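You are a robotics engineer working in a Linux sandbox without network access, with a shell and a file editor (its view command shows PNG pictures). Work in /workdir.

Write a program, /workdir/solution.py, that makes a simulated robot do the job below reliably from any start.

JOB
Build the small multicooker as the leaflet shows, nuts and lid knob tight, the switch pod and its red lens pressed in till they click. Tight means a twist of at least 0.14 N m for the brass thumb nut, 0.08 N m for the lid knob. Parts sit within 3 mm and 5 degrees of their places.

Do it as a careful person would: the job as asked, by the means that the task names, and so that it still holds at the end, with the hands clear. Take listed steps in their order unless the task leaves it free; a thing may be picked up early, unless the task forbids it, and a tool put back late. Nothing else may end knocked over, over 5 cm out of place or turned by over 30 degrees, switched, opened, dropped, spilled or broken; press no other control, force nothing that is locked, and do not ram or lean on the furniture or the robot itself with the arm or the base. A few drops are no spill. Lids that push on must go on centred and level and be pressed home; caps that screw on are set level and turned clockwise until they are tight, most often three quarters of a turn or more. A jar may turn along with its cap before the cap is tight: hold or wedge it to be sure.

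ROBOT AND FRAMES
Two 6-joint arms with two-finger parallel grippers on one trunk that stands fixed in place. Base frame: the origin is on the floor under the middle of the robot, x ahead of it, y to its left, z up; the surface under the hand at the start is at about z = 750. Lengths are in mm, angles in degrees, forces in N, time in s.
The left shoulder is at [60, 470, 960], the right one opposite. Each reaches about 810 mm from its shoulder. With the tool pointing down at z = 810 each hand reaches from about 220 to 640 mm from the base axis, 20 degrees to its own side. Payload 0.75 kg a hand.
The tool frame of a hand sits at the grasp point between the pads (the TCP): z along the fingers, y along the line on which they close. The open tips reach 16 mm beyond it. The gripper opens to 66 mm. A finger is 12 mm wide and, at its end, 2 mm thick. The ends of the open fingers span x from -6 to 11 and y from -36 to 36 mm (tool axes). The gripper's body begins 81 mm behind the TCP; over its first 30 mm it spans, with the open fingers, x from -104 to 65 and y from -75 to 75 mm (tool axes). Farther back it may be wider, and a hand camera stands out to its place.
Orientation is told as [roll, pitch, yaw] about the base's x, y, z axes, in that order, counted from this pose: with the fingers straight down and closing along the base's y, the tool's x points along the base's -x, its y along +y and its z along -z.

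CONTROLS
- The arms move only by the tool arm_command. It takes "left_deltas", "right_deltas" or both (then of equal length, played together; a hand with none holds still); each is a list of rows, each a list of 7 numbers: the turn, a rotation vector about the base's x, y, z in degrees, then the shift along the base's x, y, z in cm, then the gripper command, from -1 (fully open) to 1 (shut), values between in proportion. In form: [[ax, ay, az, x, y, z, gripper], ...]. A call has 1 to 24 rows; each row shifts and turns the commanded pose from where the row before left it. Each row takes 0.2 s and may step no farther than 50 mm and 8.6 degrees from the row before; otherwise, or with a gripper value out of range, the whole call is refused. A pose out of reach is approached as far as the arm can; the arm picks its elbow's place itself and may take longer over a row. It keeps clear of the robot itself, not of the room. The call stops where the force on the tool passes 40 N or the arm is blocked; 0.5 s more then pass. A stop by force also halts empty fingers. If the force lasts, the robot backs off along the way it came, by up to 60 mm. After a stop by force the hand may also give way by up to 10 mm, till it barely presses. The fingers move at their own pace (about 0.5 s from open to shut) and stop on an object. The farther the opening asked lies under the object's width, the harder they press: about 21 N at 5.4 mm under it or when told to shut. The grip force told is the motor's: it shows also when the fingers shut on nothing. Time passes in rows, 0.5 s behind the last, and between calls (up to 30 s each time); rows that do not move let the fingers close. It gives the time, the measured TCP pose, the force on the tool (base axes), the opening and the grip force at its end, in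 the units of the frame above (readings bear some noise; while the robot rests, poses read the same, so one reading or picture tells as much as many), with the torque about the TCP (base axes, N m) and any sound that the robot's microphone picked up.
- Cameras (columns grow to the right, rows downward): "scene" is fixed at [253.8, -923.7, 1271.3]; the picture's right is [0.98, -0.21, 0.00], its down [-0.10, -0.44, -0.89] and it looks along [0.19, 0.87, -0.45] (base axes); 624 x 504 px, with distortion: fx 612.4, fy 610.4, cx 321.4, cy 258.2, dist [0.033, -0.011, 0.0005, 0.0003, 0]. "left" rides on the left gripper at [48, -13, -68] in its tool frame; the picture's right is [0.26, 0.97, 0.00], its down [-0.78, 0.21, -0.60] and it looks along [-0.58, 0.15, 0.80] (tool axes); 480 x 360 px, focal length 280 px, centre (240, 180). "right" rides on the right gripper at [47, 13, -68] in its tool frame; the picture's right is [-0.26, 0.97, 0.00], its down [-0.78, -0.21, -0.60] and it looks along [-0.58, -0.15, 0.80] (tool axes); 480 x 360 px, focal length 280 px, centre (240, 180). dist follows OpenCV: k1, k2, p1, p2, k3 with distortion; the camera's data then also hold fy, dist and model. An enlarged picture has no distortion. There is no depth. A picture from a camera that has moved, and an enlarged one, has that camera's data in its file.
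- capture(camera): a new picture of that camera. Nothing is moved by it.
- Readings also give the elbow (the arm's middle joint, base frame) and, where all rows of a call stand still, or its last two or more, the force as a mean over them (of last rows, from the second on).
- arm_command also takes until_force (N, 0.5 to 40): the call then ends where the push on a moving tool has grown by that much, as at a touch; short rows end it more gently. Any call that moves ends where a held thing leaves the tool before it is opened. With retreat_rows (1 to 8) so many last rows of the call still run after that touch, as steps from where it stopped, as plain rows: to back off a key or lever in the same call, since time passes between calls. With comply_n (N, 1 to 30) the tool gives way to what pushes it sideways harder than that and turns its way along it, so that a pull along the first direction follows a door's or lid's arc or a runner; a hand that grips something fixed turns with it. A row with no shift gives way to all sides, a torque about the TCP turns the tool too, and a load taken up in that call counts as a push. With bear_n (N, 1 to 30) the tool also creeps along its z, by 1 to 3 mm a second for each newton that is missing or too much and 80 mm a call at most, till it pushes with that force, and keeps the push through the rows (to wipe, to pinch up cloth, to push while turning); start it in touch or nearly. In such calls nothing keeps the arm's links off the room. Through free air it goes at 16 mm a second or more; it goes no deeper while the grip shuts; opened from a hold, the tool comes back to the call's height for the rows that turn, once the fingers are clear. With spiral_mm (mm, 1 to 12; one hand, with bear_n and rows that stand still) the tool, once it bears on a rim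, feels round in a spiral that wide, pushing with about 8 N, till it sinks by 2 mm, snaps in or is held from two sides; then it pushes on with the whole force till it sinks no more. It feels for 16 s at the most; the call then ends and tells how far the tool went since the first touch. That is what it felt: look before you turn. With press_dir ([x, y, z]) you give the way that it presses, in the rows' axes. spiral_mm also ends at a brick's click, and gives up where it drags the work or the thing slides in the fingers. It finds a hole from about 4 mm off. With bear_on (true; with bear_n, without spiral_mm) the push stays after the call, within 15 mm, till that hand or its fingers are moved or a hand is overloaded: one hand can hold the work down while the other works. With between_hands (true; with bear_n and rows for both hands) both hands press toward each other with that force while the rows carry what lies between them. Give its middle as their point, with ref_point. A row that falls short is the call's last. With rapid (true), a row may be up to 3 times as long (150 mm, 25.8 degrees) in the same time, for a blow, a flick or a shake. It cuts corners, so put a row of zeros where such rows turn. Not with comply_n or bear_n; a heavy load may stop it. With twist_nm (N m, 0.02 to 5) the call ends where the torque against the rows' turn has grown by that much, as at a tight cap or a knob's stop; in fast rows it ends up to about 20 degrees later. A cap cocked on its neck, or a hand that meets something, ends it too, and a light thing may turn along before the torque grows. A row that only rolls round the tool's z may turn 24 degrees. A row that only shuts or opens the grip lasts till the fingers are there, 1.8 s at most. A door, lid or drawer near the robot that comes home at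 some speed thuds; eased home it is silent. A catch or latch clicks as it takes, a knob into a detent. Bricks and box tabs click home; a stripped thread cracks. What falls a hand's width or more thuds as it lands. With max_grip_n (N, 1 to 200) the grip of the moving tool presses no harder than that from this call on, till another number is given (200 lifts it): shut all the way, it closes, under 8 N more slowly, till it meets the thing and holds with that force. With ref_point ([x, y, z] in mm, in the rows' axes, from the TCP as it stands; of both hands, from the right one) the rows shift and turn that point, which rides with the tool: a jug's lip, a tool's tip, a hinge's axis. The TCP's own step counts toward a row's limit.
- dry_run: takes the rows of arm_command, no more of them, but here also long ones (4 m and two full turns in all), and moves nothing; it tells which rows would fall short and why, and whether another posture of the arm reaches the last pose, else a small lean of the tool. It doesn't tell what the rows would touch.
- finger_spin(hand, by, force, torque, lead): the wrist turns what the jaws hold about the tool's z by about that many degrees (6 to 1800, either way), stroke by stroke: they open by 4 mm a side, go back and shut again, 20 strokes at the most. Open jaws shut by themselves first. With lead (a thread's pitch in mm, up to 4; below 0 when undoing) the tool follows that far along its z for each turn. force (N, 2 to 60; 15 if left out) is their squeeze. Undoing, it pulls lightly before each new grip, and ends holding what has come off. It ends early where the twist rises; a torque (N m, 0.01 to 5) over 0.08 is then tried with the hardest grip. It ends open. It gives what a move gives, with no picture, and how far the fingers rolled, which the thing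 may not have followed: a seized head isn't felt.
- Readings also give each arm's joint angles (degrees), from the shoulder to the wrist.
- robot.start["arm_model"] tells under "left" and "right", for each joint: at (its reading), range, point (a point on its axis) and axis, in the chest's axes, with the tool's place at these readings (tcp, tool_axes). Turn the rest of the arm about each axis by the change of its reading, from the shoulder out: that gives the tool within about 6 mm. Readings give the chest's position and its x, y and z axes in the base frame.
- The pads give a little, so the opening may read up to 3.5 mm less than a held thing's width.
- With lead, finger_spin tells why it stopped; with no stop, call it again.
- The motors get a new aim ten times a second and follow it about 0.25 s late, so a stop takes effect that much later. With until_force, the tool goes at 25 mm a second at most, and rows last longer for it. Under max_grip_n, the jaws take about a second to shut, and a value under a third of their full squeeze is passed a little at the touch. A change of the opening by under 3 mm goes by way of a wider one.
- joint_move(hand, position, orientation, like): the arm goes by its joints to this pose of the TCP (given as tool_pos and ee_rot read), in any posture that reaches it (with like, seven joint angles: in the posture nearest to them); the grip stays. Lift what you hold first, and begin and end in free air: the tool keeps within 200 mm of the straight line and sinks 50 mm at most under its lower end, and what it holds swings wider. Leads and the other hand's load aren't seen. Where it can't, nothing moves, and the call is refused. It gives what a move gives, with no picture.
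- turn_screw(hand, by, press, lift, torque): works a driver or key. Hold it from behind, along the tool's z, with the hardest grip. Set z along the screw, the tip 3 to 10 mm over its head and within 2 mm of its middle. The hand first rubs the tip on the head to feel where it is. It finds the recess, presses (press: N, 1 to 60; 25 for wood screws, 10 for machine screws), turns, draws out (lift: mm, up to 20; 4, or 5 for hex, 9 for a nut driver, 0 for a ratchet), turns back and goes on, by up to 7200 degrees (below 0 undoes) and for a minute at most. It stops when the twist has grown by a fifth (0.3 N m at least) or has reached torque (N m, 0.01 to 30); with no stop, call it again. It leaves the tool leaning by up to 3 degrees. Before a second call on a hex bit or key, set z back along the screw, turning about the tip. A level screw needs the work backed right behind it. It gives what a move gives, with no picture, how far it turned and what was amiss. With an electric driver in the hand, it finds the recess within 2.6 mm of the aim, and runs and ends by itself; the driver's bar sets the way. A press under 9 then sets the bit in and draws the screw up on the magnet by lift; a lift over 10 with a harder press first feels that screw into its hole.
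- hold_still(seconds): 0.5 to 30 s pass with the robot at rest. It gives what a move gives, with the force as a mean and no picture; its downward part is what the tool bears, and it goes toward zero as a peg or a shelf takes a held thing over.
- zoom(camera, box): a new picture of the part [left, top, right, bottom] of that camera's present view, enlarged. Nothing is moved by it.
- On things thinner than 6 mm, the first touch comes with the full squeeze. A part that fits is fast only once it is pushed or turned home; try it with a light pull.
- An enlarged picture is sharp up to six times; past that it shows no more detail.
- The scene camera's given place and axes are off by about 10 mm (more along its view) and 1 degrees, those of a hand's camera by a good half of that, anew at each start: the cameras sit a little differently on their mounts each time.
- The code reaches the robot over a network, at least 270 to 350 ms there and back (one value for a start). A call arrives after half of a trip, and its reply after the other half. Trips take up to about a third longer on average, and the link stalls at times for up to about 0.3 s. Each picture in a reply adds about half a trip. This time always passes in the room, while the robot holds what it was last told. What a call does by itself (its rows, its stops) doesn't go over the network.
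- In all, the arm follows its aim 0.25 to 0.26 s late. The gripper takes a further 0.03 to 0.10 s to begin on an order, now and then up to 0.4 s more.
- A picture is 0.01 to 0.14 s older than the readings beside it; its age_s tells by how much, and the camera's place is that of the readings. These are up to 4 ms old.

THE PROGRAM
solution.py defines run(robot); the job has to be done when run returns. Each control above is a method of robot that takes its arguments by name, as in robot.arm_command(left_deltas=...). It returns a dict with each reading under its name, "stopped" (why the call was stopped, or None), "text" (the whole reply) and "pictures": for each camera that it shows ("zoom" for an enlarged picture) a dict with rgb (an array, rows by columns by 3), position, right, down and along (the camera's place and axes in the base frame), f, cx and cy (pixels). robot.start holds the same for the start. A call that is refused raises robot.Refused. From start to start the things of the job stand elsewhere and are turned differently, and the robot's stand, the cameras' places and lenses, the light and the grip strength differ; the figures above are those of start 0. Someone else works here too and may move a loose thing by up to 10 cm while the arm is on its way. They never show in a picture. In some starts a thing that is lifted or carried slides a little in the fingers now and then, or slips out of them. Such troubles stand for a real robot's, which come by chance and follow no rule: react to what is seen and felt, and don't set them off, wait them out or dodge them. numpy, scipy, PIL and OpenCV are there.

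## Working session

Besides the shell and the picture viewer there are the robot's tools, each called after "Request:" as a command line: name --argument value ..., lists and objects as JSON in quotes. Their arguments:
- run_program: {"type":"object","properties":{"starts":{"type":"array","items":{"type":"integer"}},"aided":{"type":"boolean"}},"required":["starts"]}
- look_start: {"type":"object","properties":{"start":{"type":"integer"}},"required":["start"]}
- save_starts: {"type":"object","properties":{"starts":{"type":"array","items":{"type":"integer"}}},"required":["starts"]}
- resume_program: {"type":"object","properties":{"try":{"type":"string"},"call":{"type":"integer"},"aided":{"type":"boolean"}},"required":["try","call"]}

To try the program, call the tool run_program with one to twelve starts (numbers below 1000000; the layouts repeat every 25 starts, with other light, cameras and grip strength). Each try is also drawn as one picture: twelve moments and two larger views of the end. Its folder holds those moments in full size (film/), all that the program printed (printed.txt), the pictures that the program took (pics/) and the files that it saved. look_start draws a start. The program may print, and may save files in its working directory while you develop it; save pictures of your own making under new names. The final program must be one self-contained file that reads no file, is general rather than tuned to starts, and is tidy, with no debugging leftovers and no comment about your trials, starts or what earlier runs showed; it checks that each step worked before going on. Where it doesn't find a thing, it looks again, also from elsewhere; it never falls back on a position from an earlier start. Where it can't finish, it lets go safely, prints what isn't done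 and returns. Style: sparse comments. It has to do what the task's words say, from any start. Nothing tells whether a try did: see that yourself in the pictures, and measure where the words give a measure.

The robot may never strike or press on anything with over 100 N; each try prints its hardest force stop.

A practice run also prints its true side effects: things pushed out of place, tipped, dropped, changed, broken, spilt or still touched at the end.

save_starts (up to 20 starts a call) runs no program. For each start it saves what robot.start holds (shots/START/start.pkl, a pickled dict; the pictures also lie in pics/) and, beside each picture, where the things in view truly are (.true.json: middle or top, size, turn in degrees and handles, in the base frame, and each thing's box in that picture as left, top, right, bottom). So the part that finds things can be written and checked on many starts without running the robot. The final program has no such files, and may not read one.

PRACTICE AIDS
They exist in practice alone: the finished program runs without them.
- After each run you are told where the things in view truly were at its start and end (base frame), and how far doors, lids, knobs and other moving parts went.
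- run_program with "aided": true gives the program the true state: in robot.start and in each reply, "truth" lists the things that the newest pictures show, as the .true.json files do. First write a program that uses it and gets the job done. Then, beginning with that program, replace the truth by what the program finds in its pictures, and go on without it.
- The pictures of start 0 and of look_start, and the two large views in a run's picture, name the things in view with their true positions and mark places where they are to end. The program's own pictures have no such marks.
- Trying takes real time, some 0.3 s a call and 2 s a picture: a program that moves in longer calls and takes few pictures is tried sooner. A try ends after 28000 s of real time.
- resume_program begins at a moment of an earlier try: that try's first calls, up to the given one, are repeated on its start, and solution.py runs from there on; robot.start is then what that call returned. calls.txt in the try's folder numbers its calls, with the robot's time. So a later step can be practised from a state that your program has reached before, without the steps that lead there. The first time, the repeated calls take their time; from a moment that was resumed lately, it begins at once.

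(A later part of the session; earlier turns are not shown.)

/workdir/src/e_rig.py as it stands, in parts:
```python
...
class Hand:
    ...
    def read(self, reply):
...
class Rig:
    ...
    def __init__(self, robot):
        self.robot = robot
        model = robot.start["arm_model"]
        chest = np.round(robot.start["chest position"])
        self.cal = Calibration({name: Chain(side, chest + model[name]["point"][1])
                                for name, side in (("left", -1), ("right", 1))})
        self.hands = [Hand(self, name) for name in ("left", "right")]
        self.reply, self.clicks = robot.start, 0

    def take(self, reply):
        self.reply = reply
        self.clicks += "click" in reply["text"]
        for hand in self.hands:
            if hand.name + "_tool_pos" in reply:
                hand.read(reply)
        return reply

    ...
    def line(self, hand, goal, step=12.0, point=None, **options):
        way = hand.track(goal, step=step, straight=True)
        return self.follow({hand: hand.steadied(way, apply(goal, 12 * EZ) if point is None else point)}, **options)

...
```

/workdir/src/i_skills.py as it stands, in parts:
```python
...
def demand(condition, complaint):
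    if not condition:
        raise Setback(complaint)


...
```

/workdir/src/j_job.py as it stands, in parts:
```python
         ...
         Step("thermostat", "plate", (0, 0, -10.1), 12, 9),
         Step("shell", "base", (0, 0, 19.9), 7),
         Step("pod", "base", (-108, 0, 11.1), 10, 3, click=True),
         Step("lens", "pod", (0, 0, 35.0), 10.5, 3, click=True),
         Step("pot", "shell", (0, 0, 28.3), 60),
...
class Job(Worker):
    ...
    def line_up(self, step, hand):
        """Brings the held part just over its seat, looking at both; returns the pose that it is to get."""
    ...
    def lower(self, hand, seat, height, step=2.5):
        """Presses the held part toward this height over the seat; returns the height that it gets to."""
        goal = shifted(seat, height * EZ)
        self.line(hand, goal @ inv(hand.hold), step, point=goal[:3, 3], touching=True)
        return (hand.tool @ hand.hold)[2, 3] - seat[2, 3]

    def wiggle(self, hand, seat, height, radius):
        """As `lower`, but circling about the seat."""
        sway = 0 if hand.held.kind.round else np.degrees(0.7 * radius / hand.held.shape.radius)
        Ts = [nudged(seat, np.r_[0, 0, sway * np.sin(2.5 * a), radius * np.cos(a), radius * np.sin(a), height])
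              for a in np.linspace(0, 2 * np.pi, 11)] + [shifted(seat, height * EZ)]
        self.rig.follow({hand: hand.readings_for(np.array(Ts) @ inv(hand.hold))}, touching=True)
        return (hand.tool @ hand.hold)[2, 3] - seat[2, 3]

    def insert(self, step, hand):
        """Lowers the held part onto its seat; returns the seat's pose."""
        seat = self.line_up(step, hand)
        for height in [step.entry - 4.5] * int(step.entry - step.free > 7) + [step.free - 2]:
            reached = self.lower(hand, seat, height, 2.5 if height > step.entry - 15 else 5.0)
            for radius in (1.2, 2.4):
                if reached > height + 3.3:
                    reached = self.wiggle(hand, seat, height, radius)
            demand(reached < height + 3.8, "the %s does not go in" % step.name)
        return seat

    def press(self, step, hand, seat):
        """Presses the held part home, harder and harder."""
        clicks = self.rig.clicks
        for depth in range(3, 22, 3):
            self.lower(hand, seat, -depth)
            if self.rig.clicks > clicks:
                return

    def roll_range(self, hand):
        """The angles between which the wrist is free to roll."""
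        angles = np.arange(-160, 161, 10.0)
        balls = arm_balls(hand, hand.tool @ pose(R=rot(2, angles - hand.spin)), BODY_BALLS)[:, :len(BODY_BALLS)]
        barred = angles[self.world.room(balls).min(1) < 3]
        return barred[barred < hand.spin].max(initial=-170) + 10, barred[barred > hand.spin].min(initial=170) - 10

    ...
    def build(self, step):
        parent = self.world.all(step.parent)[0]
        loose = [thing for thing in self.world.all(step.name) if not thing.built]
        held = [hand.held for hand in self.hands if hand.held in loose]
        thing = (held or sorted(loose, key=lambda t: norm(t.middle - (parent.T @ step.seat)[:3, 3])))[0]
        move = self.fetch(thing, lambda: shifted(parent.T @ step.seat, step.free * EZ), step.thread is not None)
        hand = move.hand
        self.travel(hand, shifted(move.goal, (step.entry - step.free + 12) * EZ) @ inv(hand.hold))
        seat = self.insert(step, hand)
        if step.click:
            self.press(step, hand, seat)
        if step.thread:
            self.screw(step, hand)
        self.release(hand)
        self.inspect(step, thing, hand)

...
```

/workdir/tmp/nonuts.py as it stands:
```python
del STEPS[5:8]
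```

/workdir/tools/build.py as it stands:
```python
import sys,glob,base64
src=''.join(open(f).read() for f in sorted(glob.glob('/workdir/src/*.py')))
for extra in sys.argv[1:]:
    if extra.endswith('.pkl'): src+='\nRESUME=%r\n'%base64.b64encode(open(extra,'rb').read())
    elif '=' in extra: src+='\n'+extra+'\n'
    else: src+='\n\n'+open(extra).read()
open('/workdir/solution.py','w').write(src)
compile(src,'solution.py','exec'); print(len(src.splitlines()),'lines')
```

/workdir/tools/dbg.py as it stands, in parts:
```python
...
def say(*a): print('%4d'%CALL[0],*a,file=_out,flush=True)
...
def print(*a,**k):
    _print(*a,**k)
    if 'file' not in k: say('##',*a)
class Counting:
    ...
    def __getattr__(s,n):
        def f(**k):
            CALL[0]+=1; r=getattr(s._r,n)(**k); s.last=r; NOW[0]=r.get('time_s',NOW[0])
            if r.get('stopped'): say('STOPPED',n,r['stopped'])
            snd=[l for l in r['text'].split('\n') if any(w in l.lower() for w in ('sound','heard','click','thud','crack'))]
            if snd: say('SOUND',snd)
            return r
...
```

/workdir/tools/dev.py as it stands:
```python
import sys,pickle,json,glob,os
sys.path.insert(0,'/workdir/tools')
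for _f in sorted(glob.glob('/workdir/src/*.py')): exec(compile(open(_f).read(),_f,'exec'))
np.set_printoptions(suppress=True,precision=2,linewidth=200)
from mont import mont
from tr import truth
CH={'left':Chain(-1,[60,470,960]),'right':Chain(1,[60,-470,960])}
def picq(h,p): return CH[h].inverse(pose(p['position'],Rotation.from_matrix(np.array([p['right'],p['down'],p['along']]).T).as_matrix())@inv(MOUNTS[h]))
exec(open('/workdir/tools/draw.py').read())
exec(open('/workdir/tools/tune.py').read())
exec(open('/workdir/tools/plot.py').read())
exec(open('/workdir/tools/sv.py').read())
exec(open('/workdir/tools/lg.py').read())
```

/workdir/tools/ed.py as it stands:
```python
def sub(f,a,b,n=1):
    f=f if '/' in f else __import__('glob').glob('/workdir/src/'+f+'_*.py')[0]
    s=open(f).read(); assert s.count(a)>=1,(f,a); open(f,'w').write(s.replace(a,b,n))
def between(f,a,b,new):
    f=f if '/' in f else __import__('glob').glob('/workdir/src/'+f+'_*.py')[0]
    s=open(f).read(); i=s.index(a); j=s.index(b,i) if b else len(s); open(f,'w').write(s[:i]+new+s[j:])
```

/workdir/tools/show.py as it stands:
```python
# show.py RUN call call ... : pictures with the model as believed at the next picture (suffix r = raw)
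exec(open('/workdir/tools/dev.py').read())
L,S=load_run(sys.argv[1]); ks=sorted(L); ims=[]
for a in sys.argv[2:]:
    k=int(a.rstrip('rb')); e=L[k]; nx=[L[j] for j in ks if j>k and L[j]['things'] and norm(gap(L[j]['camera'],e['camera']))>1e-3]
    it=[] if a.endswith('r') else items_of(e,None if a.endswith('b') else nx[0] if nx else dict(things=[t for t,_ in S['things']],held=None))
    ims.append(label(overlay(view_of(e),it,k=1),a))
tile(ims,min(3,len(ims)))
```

```bash
cd /workdir && cat runs/027_start0/trace.txt | cut -c1-170
```

```text
 151 ===== thermostat t=0 cpu=4 wall=1
 151 PICK thermostat left [448. 449. 774.] tilt 0 -> seat tilt 0
 153 travel left [448. 452. 854.] err [ 0.1  0.5 -0.   0.3  0.3 -0.5]
 155   search 0.76 share 0.82
 155 confirm thermostat True [-0.2 -0.5 -0.  -1.7 -0.2  0. ] tilt 0 drift [-0.   0.1  0.1 -0.4 -0.  -0.1]
 156   settle [0.4 1.1 0.8] 1
 158   settle [-0.1 -0.   0.3] 2
 159 picked True open 30.3 of 32.0
 160 travel left [413.  87. 843.] err [-0.1 -0.4 -0.9 -2.3 -3.7  2.5]
 162   size_up 0.73 len 850 [ 1.   1.6 -0.   0.4 -0.2  0.3] open 30.3
 162   cooker 0.64 len 5565 [ 0.1 -0.1 -0.6 -0.9 -0.4 -0.7]
 162   parent 0.73 len 2633 [ 0.1  0.4  0.1  0.3 -0.1  0.2]
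 164   size_up 0.77 len 848 [ 1.1  1.7 -0.   0.4 -0.3  0.3] open 30.3
 164   parent 0.56 len 754 [ 0.   0.   0.   1.3 -0.3 -0.3]
 164 lined up [-0.1  0.7  0.  -0.   0.5 17.7]
 165   touch [-0.1 -0.   0.3  0.4  1.7 -0.3] F [ 0.8 -0.8  3.6]
 167   touch [-0.1 -0.1  0.2  1.5  1.6  0.9] F [ 0.8 -1.  -2.2]
 170   cooker 0.54 len 5940 [ 0.3  0.   0.1 -1.1  0.4 -1. ]
 170 inspect 0.82 [ 0.6  2.6  0.   0.9  0.  -1. ]
 170 built thermostat
 170 ===== shell t=337 cpu=8 wall=44
 170 PICK shell left [540. 330. 805.] tilt 1 -> seat tilt 1
 171 travel left [463. 348. 904.] err [-0.1 -0.1  0.1 -0.1  1.   0.4]
 172 confirm shell True [ 1.1  0.4 -0.3 -2.2  1.5  2.4] tilt 1 drift [-0.  -0.1 -0.   0.2  0.2  0.2]
 173   settle [-0.2  1.2 -0.1] 1
 174   settle [ 0.1  0.4 -0.5] 1
 175 picked True open 9.6 of 10.4
 176 travel left [332.  89. 885.] err [ 0.1  0.4 -0.2 -2.1 -0.3 -3.2]
 177   size_up 0.72 len 1065 [ 0.9 -2.1 -1.7  0.4 -2.4  2.7] open 9.5
 177   cooker 0.63 len 2456 [ 0.2  0.2 -0.6 -0.4 -0.7 -0.9]
 177   parent 0.60 len 1300 [ 0.   0.4  0.5  0.2  1.2 -0.4]
 179   size_up 0.83 len 996 [ 1.1 -1.5 -1.9  1.6 -2.8  2.7] open 9.6
 179   parent 0.62 len 1233 [-0.1 -0.  -0.2 -0.2 -0.2  0.1]
 181   size_up 0.69 len 1043 [ 1.1 -1.2 -2.   2.  -2.9  2.7] open 9.5
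 181   parent 0.61 len 1506 [-0.1  0.2  0.1  0.1  0.2 -0.6]
 181 lined up [ 0.6 -0.  -0.1 -0.1  1.8  8.5]
 182   touch [ 0.3 -0.  -0.  -1.6  0.7  1.9] F [-0.7  2.   9.6]
 184   touch [-0.5 -0.3  0.1  1.7 -1.6  2.7] F [-0.3 -0.4 -2.4]
 186   cooker 0.58 len 4334 [ 0.1 -0.3 -0.3  0.  -0.7 -1. ]
 186 inspect 0.70 [-0.9 -1.4  0.   1.1 -1.3 -1.3]
 186 built shell
 186 ===== pod t=369 cpu=13 wall=83
 186 PICK pod right [ 601. -300.  785.] tilt 8 -> seat tilt 8
 188 travel right [ 599. -305.  863.] err [-0.5  0.3 -0.  -0.5 -0.6  0.9]
 190   search 0.49 share 0.57
 190 confirm pod True [ 0.2  1.   0.2 -0.2  0.5 -0.7] tilt 0 drift [-0.1  0.  -0.  -0.1 -0.2 -0.4]
 191   settle [0.2 1.6 1. ] 1
 193   settle [-0.4 -0.5 -0.4] 2
 194 picked True open 49.0 of 50.0
 196 travel right [306.  66. 836.] err [ 0.2  0.3  0.2 -4.1 -0.  -1.1]
 198   size_up 0.53 len 2084 [-0.   0.3 -0.4 -0.5 -0.3 -0.6] open 49.0
 198   cooker 0.61 len 2597 [-0.  -0.2  0.2  0.9  0.2 -0.9]
 198   parent 0.56 len 2116 [-0.2  0.2  0.1 -0.3 -0.  -0.6]
 200   size_up 0.56 len 2068 [ 0.3  0.5 -0.3 -0.5 -0.5 -0.3] open 49.0
 200   parent 0.63 len 1440 [ 0.  -0.2  0.2  0.2  0.1 -0.8]
 202   size_up 0.52 len 2090 [ 0.   0.2 -0.3 -0.6 -0.3 -0.5] open 49.0
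 202   parent 0.57 len 1543 [-0.2  0.1 -0.1  0.  -0.1 -0.6]
 204   size_up 0.54 len 2084 [ 0.   0.3 -0.4 -0.6 -0.3 -0.4] open 49.0
 204   parent 0.56 len 1419 [-0.1 -0.1  0.1  0.1 -0.2 -0.7]
 204 lined up [ 0.2  0.4  0.  -0.5  1.3 15.6]
 205   touch [0.3 0.1 0.  0.  0.2 0.7] F [1.4 1.5 2.3]
 206 SOUND ['heard: snap']
 206   touch [ 0.3  0.1 -0.   0.7  0.4  3.5] F [-1.  -4.4  5.4]
 207   touch [ 0.4 -0.1 -0.2  0.7  0.4  6.1] F [ 1.1  0.1 12.7]
 208   touch [ 0.4 -0.1 -0.2  0.7  0.6  9.1] F [-2.3 -5.5 11.5]
 209   touch [ 0.4 -0.1 -0.2  0.7  0.6 12.1] F [-2.9 -6.4 13.5]
 210   touch [ 0.4 -0.1 -0.2  0.4  0.7 14.6] F [-3.9 -7.5 16.9]
 211   touch [ 0.4 -0.2 -0.1 -0.3  0.7 15.9] F [ -4.8 -10.4  17.9]
 212   touch [ 0.6 -0.3 -0.2 -0.3  0.8 18.8] F [ -4.9 -12.8  20.6]
 214   touch [-0.2 -0.   0.2  1.1 -0.1 -3.2] F [ 0.3  0.8 -1.4]
 217   cooker 0.42 len 7004 [-0.2  0.3 -0.3 -0.2  0.3 -0.6]
 217 inspect 0.54 [ 0.6  0.4  0.6  0.3  0.6 -0.4]
 217 built pod
 217 ===== lens t=432 cpu=23 wall=191
 217 PICK lens left [250.  45. 760.] tilt 8 -> seat tilt 8
 219 travel left [247.  49. 837.] err [ 0.1 -0.1 -0.3 -3.1 -0.9 -0.4]
 221   search 0.73 share 0.90
 221 confirm lens True [-0.2 -0.2  0.   0.6  0.  -0.2] tilt 0 drift [0. 0. 0. 0. 0. 0.]
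 222   settle [-0.9 -2.3 -0.6] 1
 225   settle [-0.5  0.4  0. ] 3
 226 picked True open 12.8 of 14.0
 227 travel left [306.  67. 859.] err [ 0.2 -0.1  0.5  2.1  2.8  1.1]
 229   size_up 0.82 len 276 [-1.1 -0.5  0.1 -1.   0.4 -0.1] open 12.8
 229   cooker 0.44 len 4906 [-0.1  0.1 -0.6  0.5 -0.9 -1. ]
 229   parent 0.53 len 2537 [-0.1  0.2 -0.5 -0.  -0.5 -1. ]
 231   size_up 0.80 len 292 [-0.7 -1.6  0.1 -1.1  0.4  0.1] open 12.8
 231   parent 0.65 len 1435 [ 0.4 -0.5  0.4  0.3  0.2 -0.4]
 231 lined up [-0.2 -0.3 -0.  -0.8  1.2 14.5]
 232   touch [-0.1 -0.2  0.   0.7 -0.2  0.4] F [-3.2  6.7  1.5]
 233 SOUND ['heard: snap']
 233   touch [-0.2 -0.1  0.4  0.5  0.6  3.5] F [-1.1  1.3  8.9]
 234 SOUND ['heard: pop']
 234   wiggle 1.2 1 [-0.2 -0.  -0.2  0.8 -0.1  4.2] [ 1.8 -3.9  2.9]
 235   touch [-0.4 -0.1  0.   0.6 -0.5  6.5] F [-1.9  2.8 12. ]
 236   touch [-0.4 -0.  -0.1 -0.8 -1.1  8.2] F [-2.4  3.7 14.3]
 237   touch [-0.3 -0.3 -0.3 -0.7 -1.2 10.9] F [-4.2  4.9 16.5]
 238   touch [-0.3 -0.5 -0.2 -0.2 -1.2 11.1] F [-4.9  5.8 17.4]
 239   touch [-0.5 -0.4 -0.1 -0.1 -1.2 13.3] F [-4.7  6.1 19.4]
 240 SOUND ['heard: snap']
 240   touch [-0.7 -0.4  0.1 -0.  -1.4 16.2] F [-5.8  9.4 23.4]
 241   touch [-0.6 -0.5  0.  -0.1 -1.5 19.1] F [-7.7  9.8 26.1]
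 243   touch [-0.1  0.1 -0.4  0.1 -0.2  1.5] F [ 0.2  0.  -2.1]
 246   cooker 0.48 len 7031 [-0.2 -0.   0.8 -1.3  0.6  0. ]
 246 inspect 0.86 [-0.3  0.3 -0.   0.9  0.1  3.2]
 248 travel left [291.  71. 884.] err [-0.2  0.2 -0.1 -0.5  0.3 -0.4]
 250   cooker 0.52 len 14968 [-0.2 -0.1  0.   0.2  0.1 -0.3]
 250 inspect 0.85 [-0.9  0.1  0.  -0.3 -0.5  5.4]
 250 ## Setback: the lens is not on its seat
 250 ===== end t=504 cpu=30 wall=304
```

```bash
cd /workdir && python - <<'EOF'
import json,glob
seen={}
for f in sorted(glob.glob('shots/*/pics/*.true.json')):
    for t in json.load(open(f))['things']:
        if t.get('tilt',0)==0: seen.setdefault(t['name'],set()).add((tuple(t['size']),tuple(t['foot_top_z'])))
for k,v in seen.items(): print(k,sorted(v)[:3])
EOF
cat > tmp/ed1.py <<'EOF'
exec(open('tools/ed.py').read())
sub('e','self.reply, self.clicks = robot.start, 0\n','self.reply, self.snaps = robot.start, 0\n')
sub('e','''        self.clicks += "click" in reply["text"]
''','''        heard = " ".join(line for line in reply["text"].splitlines() if line.startswith("heard"))
        self.snaps += heard.count("snap") + heard.count("click") - heard.count("pop")
''')
between('j','    def insert','    def roll_range','''    def insert(self, step, hand):
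        """Lowers the held part onto its seat; one that clicks is pressed harder and harder till it does."""
        seat, snaps = self.line_up(step, hand), self.rig.snaps
        for height in [step.entry - 4.5] * int(step.entry - step.free > 7) + [step.free - 2]:
            reached = self.lower(hand, seat, height, 2.5 if height > step.entry - 15 else 5.0)
            for radius in (1.2, 2.4):
                if reached > height + 3.3 and self.rig.snaps == snaps:
                    reached = self.wiggle(hand, seat, height, radius)
            demand(reached < height + 3.8 or self.rig.snaps > snaps, "the %s does not go in" % step.name)
        for depth in range(2, 21, 3):
            if step.click and self.rig.snaps <= snaps:
                self.lower(hand, seat, -depth)

''')
sub('j','''        seat = self.insert(step, hand)
        if step.click:
            self.press(step, hand, seat)
''','''        self.insert(step, hand)
''')
sub('j','(-108, 0, 11.1), 10, 3,','(-108, 0, 12.0), 9.5, 4,')
sub('j','(0, 0, 35.0), 10.5, 3,','(0, 0, 40.0), 6, 3,')
sub('j','(0, 0, 19.9), 7','(0, 0, 20.0), 7')
sub('tools/dbg.py',"if snd: say('SOUND',snd)","if snd: say('SOUND',snd,r.get('heard'))")
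EOF
python tmp/ed1.py; python tools/build.py tools/dbg.py STRICT=0 runs/027_start0/state_217.pkl tmp/nonuts.py
```

```text
ceramic spacer [((15.0, 15.0, 14.0), (750.0, 764.0)), ((15.0, 15.0, 14.0), (762.0, 776.0))]
coil spring [((24.0, 23.0, 16.0), (750.0, 766.0)), ((24.0, 23.0, 16.0), (762.0, 778.0))]
heating plate [((133.0, 123.0, 14.0), (762.0, 776.0))]
round thermostat [((32.0, 32.0, 24.0), (750.0, 773.0)), ((32.0, 32.0, 24.0), (762.0, 785.0))]
cooker shell [((233.0, 169.0, 88.0), (762.0, 850.0))]
small black pot [((143.0, 143.0, 76.0), (762.0, 838.0))]
steel lid [((150.0, 150.0, 41.0), (762.0, 803.0))]
drip cup [((24.0, 36.0, 36.0), (750.0, 786.0)), ((24.0, 36.0, 36.0), (762.0, 798.0))]
paddle holder [((16.0, 56.0, 46.0), (750.0, 796.0)), ((16.0, 56.0, 46.0), (762.0, 808.0))]
brass thumb nut [((20.0, 19.0, 18.0), (750.0, 768.0)), ((20.0, 19.0, 18.0), (762.0, 780.0))]
switch pod [((50.0, 35.0, 46.0), (750.0, 796.0)), ((50.0, 35.0, 46.0), (762.0, 808.0))]
pilot lens [((14.0, 14.0, 21.0), (762.0, 783.0))]
lid knob [((34.0, 34.0, 25.0), (762.0, 787.0))]
2290 lines
```

Request:
resume_program --try "027_start0" --call 217

```text
start 0: the program ran to its end; ended at 547 s after 54 calls; force stops 0; side effects: rc pot is still touched; picture: runs/028_start0/film.png
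truly, at the start (base frame, mm): ceramic spacer middle [336.0, 174.0, 769.0], turned -58.0 degrees; ceramic spacer middle [300.0, 142.0, 769.0], turned -96.0 degrees; ceramic spacer middle [590.0, 161.0, 769.0], turned 115.0 degrees; coil spring middle [495.0, 175.0, 770.0], turned 6.0 degrees; heating plate middle [348.0, 380.0, 769.0], turned -90.0 degrees; round thermostat middle [387.0, 153.0, 774.0], turned 61.0 degrees; cooker shell middle [535.0, 332.0, 806.0], turned -90.0 degrees; small black pot middle [557.0, -160.0, 800.0], turned -166.0 degrees; steel lid middle [337.0, -390.0, 782.0], turned -115.0 degrees; drip cup middle [594.0, -439.0, 768.0], turned -92.0 degrees; paddle holder middle [613.0, -385.0, 785.0], turned -19.0 degrees; rice paddle middle [593.0, 29.0, 829.0], turned -90.0 degrees; brass thumb nut middle [430.0, -95.0, 771.0], turned 12.0 degrees; brass thumb nut middle [288.0, 22.0, 771.0], turned -64.0 degrees; brass thumb nut middle [406.0, -258.0, 771.0], turned 176.0 degrees; switch pod middle [596.0, -304.0, 785.0], turned -12.0 degrees
truly, at the end (base frame, mm): heating plate middle [404.0, 75.0, 803.0], turned 161.0 degrees; round thermostat middle [407.0, 87.0, 798.0], turned 59.0 degrees; cooker shell middle [408.0, 90.0, 826.0], turned -79.0 degrees; small black pot middle [410.0, 91.0, 850.0], turned -76.0 degrees; steel lid middle [337.0, -390.0, 782.0], turned -115.0 degrees; drip cup middle [594.0, -439.0, 768.0], turned -92.0 degrees; paddle holder middle [613.0, -385.0, 785.0], turned -19.0 degrees; rice paddle middle [594.0, 29.0, 829.0], turned -90.0 degrees; brass thumb nut middle [430.0, -95.0, 771.0], turned 12.0 degrees; brass thumb nut middle [406.0, -258.0, 771.0], turned 176.0 degrees; switch pod middle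 [298.0, 65.0, 797.0], turned -79.0 degrees; pilot lens middle [301.0, 66.0, 825.0], turned -73.0 degrees; lid knob middle [290.0, -157.0, 774.0], turned 53.0 degrees; cooker base middle [387.0, 83.0, 785.0], turned -79.0 degrees; cooker kit board middle [450.0, 30.0, 769.0], turned -90.0 degrees; multicooker leaflet middle [818.0, -22.0, 883.0], turned -78.0 degrees
Setback: the pot does not go in
done 9 calls 271 t=547 cpu=16 wall=184
```

```bash
cd /workdir && cat runs/028_start0/trace.txt | cut -c1-170
```

```text
 217 ===== lens t=0 cpu=4 wall=1
 217 PICK lens left [250.  45. 760.] tilt 0 -> seat tilt 0
 220 travel left [248.  43. 837.] err [-0.1 -0.1 -0.6 -2.5 -0.3 -1.9]
 222   search 0.70 share 0.84
 222 confirm lens True [-0.2 -0.   0.  -1.   0.  -0.2] tilt 0 drift [0. 0. 0. 0. 0. 0.]
 223   settle [-0.4 -0.3  0.6] 1
 226   settle [-0.9 -0.6 -0.7] 3
 227 picked True open 12.4 of 14.0
 229 travel left [307.  67. 858.] err [0.  0.2 0.1 0.4 0.1 0.4]
 231   size_up 0.77 len 260 [-0.4 -3.7 -0.  -1.7  0.2 -1.1] open 12.4
 231   cooker 0.53 len 4291 [ 0.4 -0.  -1.   0.9 -1.1 -1.5]
 231   parent 0.55 len 2258 [ 0.1 -0.2 -0.4 -0.5 -1.1 -0.1]
 233   size_up 0.83 len 272 [-1.  -5.9 -0.  -1.9  0.3 -1.5] open 12.4
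 233   parent 0.57 len 1458 [ 0.  -0.4 -0.3 -0.3 -0.1 -0.4]
 235   size_up 0.86 len 255 [-1.3 -6.5 -0.  -1.8  0.3 -1.8] open 12.4
 235   parent 0.59 len 1441 [-0.3 -0.3 -0.2  0.3 -0.5 -0.3]
 235 lined up [ 0.4 -1.   0.   0.8 -0.9 11.7]
 236 SOUND ['heard: pop'] pop
 236   touch [-0.2 -0.  -0.3 -2.1 -1.   2.4] F [-0.2 -0.6  4.6]
 237   touch [-0.2 -0.  -0.4 -2.1 -1.   4.7] F [-3.1  0.6  7.1]
 238   touch [-0.2 -0.1  0.1 -2.2 -1.4  6.9] F [-3.   0.7 11. ]
 239   touch [-0.3 -0.3  0.  -2.3 -1.7  9.2] F [-4.4  1.7 17.8]
 240 SOUND ['heard: snap'] snap
 240   touch [-0.2 -0.2 -0.3 -2.9 -1.4 11.6] F [-4.9  5.  17.8]
 241   touch [-0.5 -0.1 -0.7 -3.1 -1.6 14.7] F [-6.3  5.2 20. ]
 242   touch [-0.6 -0.2 -0.5 -3.  -1.9 17.5] F [-6.6  6.3 25.1]
 243   touch [-0.7 -0.4 -0.6 -2.9 -1.9 20.3] F [-7.8  9.8 29.3]
 245   touch [ 0.6  0.2 -0.2 -0.2  0.8 -1.1] F [-0.3  0.4 -2.7]
 248   cooker 0.51 len 7817 [ 0.7 -0.4  2.2 -0.8  4.9 -1. ]
 248 inspect 0.88 [-0.1 -0.8  0.  -0.2 -1.2 -1.8]
 248 built lens
 248 ===== pot t=493 cpu=10 wall=106
 248 PICK pot right [ 561. -160.  798.] tilt 11 -> seat tilt 12
 250 travel right [ 495. -117.  901.] err [ 0.3  0.  -0.2 -0.1 -0.3  2. ]
 251 confirm pot True [-0.6 -1.3 -0.   1.6 -0.4  1.1] tilt 0 drift [-0.   0.   0.  -0.2 -0.3 -0.1]
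 252   settle [-0.9 -0.3  1.1] 1
 257   settle [ 1.2 -0.   0.9] 5
 258 picked True open 4.0 of 3.0
 259 travel right [370.  28. 963.] err [-0.8  0.5 -0.1 -2.6 -0.5 -6.3]
 260   size_up 0.47 len 988 [  6.7  -2.    0.9  -3.   -6.7 -16.4] open 4.0
 260   cooker 0.42 len 1874 [ 0.3 -0.1 -0.4  0.7 -0.7 -0.2]
 260   parent 0.62 len 581 [-0.7  0.1  0.  -2.4 -0.2  0. ]
 262   size_up 0.46 len 1011 [  7.   -1.7   1.3  -2.   -6.6 -18.7] open 4.0
 262   parent 0.78 len 560 [-0.5  0.2 -0.1  0.   0.9 -0.1]
 264   size_up 0.45 len 1025 [  7.3  -1.2   1.4  -1.2  -6.8 -19.5] open 4.0
 264   parent 0.73 len 528 [-0.5  0.2 -0.   0.3  0.1 -0.1]
 266   size_up 0.43 len 1024 [  7.1  -1.4   1.4  -1.3  -6.6 -19.4] open 4.0
 266   parent 0.77 len 566 [-0.5  0.2 -0.  -0.   0.2 -0.1]
 267 lined up [-0.7  0.7 -0.  -1.  -2.7 57.5]
 268   touch [ -1.8   1.1  -0.1  -0.6  -4.  -13.5] F [ 6.6  8.9 -1.8]
 269   touch [ 0.2 -0.4 -0.3  1.1 -1.  11.5] F [2.2 2.8 9.8]
 270   wiggle 1.2 -2.0 [ 0.6 -0.5 -0.2  2.6  0.2  9.8] [3.3 4.3 9.1]
 271   wiggle 2.4 -2.0 [ 0.8 -0.7 -0.   2.5  0.7  9.6] [1.5 0.6 4.8]
 271 ## Setback: the pot does not go in
 271 ===== end t=547 cpu=16 wall=184
```

```bash
cd /workdir && python - <<'EOF'
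import pickle,numpy as np
np.set_printoptions(suppress=True,precision=2,linewidth=200)
J=pickle.load(open('runs/028_start0/joints.pkl','rb'))
for e in J:
    if e['call']>256: print(e['call'],'q0',e['q0'],'aim0-q0',(e['aim0']-e['q0'])[:5],'want',(e['at']-e['q0'])[:5],'got',(e['q']-e['q0'])[:5],len(e['rows']))
EOF
python tools/show.py 028_start0 231 235 248 251 260 266
```

```text
257 q0 [ 42.69  47.35  58.53 -12.79  71.44 -17.89] aim0-q0 [ 0.26  0.83 -0.46  0.08  0.35] want [ 0.    0.    0.   -0.06  0.28] got [ 0.01  0.01  0.    0.   -0.  ] 1
259 q0 [ 42.73  47.37  58.55 -12.84  71.43 -17.91] aim0-q0 [ 0.23  0.81 -0.48 -0.12  0.35] want [ 16.08  -5.39 -13.36  11.17  10.22] got [ 16.28  -4.92 -13.13  11.11  10.52] 21
261 q0 [ 59.01  42.45  45.42  -1.73  81.95 -92.49] aim0-q0 [ 0.14 -0.95  0.28  0.17 -0.36] want [  0.51  13.23 -23.47  -2.19  16.7 ] got [  0.48  11.87 -21.09  -2.12  15.57] 3
263 q0 [ 59.49  54.32  24.33  -3.85  97.52 -92.68] aim0-q0 [ 0.28  1.1  -1.82 -0.18  0.63] want [ 0.    2.63 -4.46  0.26  2.13] got [-0.01  1.54 -1.65  0.38  0.78] 1
265 q0 [ 59.48  55.86  22.68  -3.47  98.3  -92.7 ] aim0-q0 [ 0.29  1.05 -2.25  0.01  0.67] want [-0.26  3.29 -7.14  0.57  3.79] got [-0.29  1.67 -2.69  0.39  1.83] 1
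267 q0 [ 59.2   57.53  19.98  -3.08 100.13 -93.08] aim0-q0 [-0.24  1.24 -3.88  0.27  1.16] want [ 0.   -0.47 -0.25  0.19 -0.42] got [-0.04  0.51 -1.17  0.19  0.55] 2
268 q0 [ 59.15  58.04  18.82  -2.88 100.68 -93.1 ] aim0-q0 [-0.2  -1.03 -0.12  0.12 -0.6 ] want [ 0.16 -2.71  6.   -0.23 -4.3 ] got [ 0.   -1.57  6.3  -0.2  -3.62] 2
269 q0 [ 59.15  56.47  25.12  -3.09  97.06 -92.95] aim0-q0 [ 0.42 -1.87  0.18 -0.15 -0.78] want [  0.14  -3.09  14.5   -0.03 -13.52] got [  0.1   -3.94  13.97  -0.29 -12.55] 9
270 q0 [ 59.25  52.53  39.09  -3.38  84.51 -92.17] aim0-q0 [ 0.3   0.12  1.01  0.14 -1.07] want [ 0.06  0.85  0.53  0.27 -0.97] got [-0.05 -0.16  0.43  0.11 -0.66] 12
271 q0 [ 59.2   52.37  39.52  -3.27  83.85 -92.3 ] aim0-q0 [ 0.37  0.28  0.58  0.28 -0.41] want [ 0.11  1.01  0.1   0.17 -0.31] got [ 0.   -0.31  0.69  0.02 -0.63] 12
```

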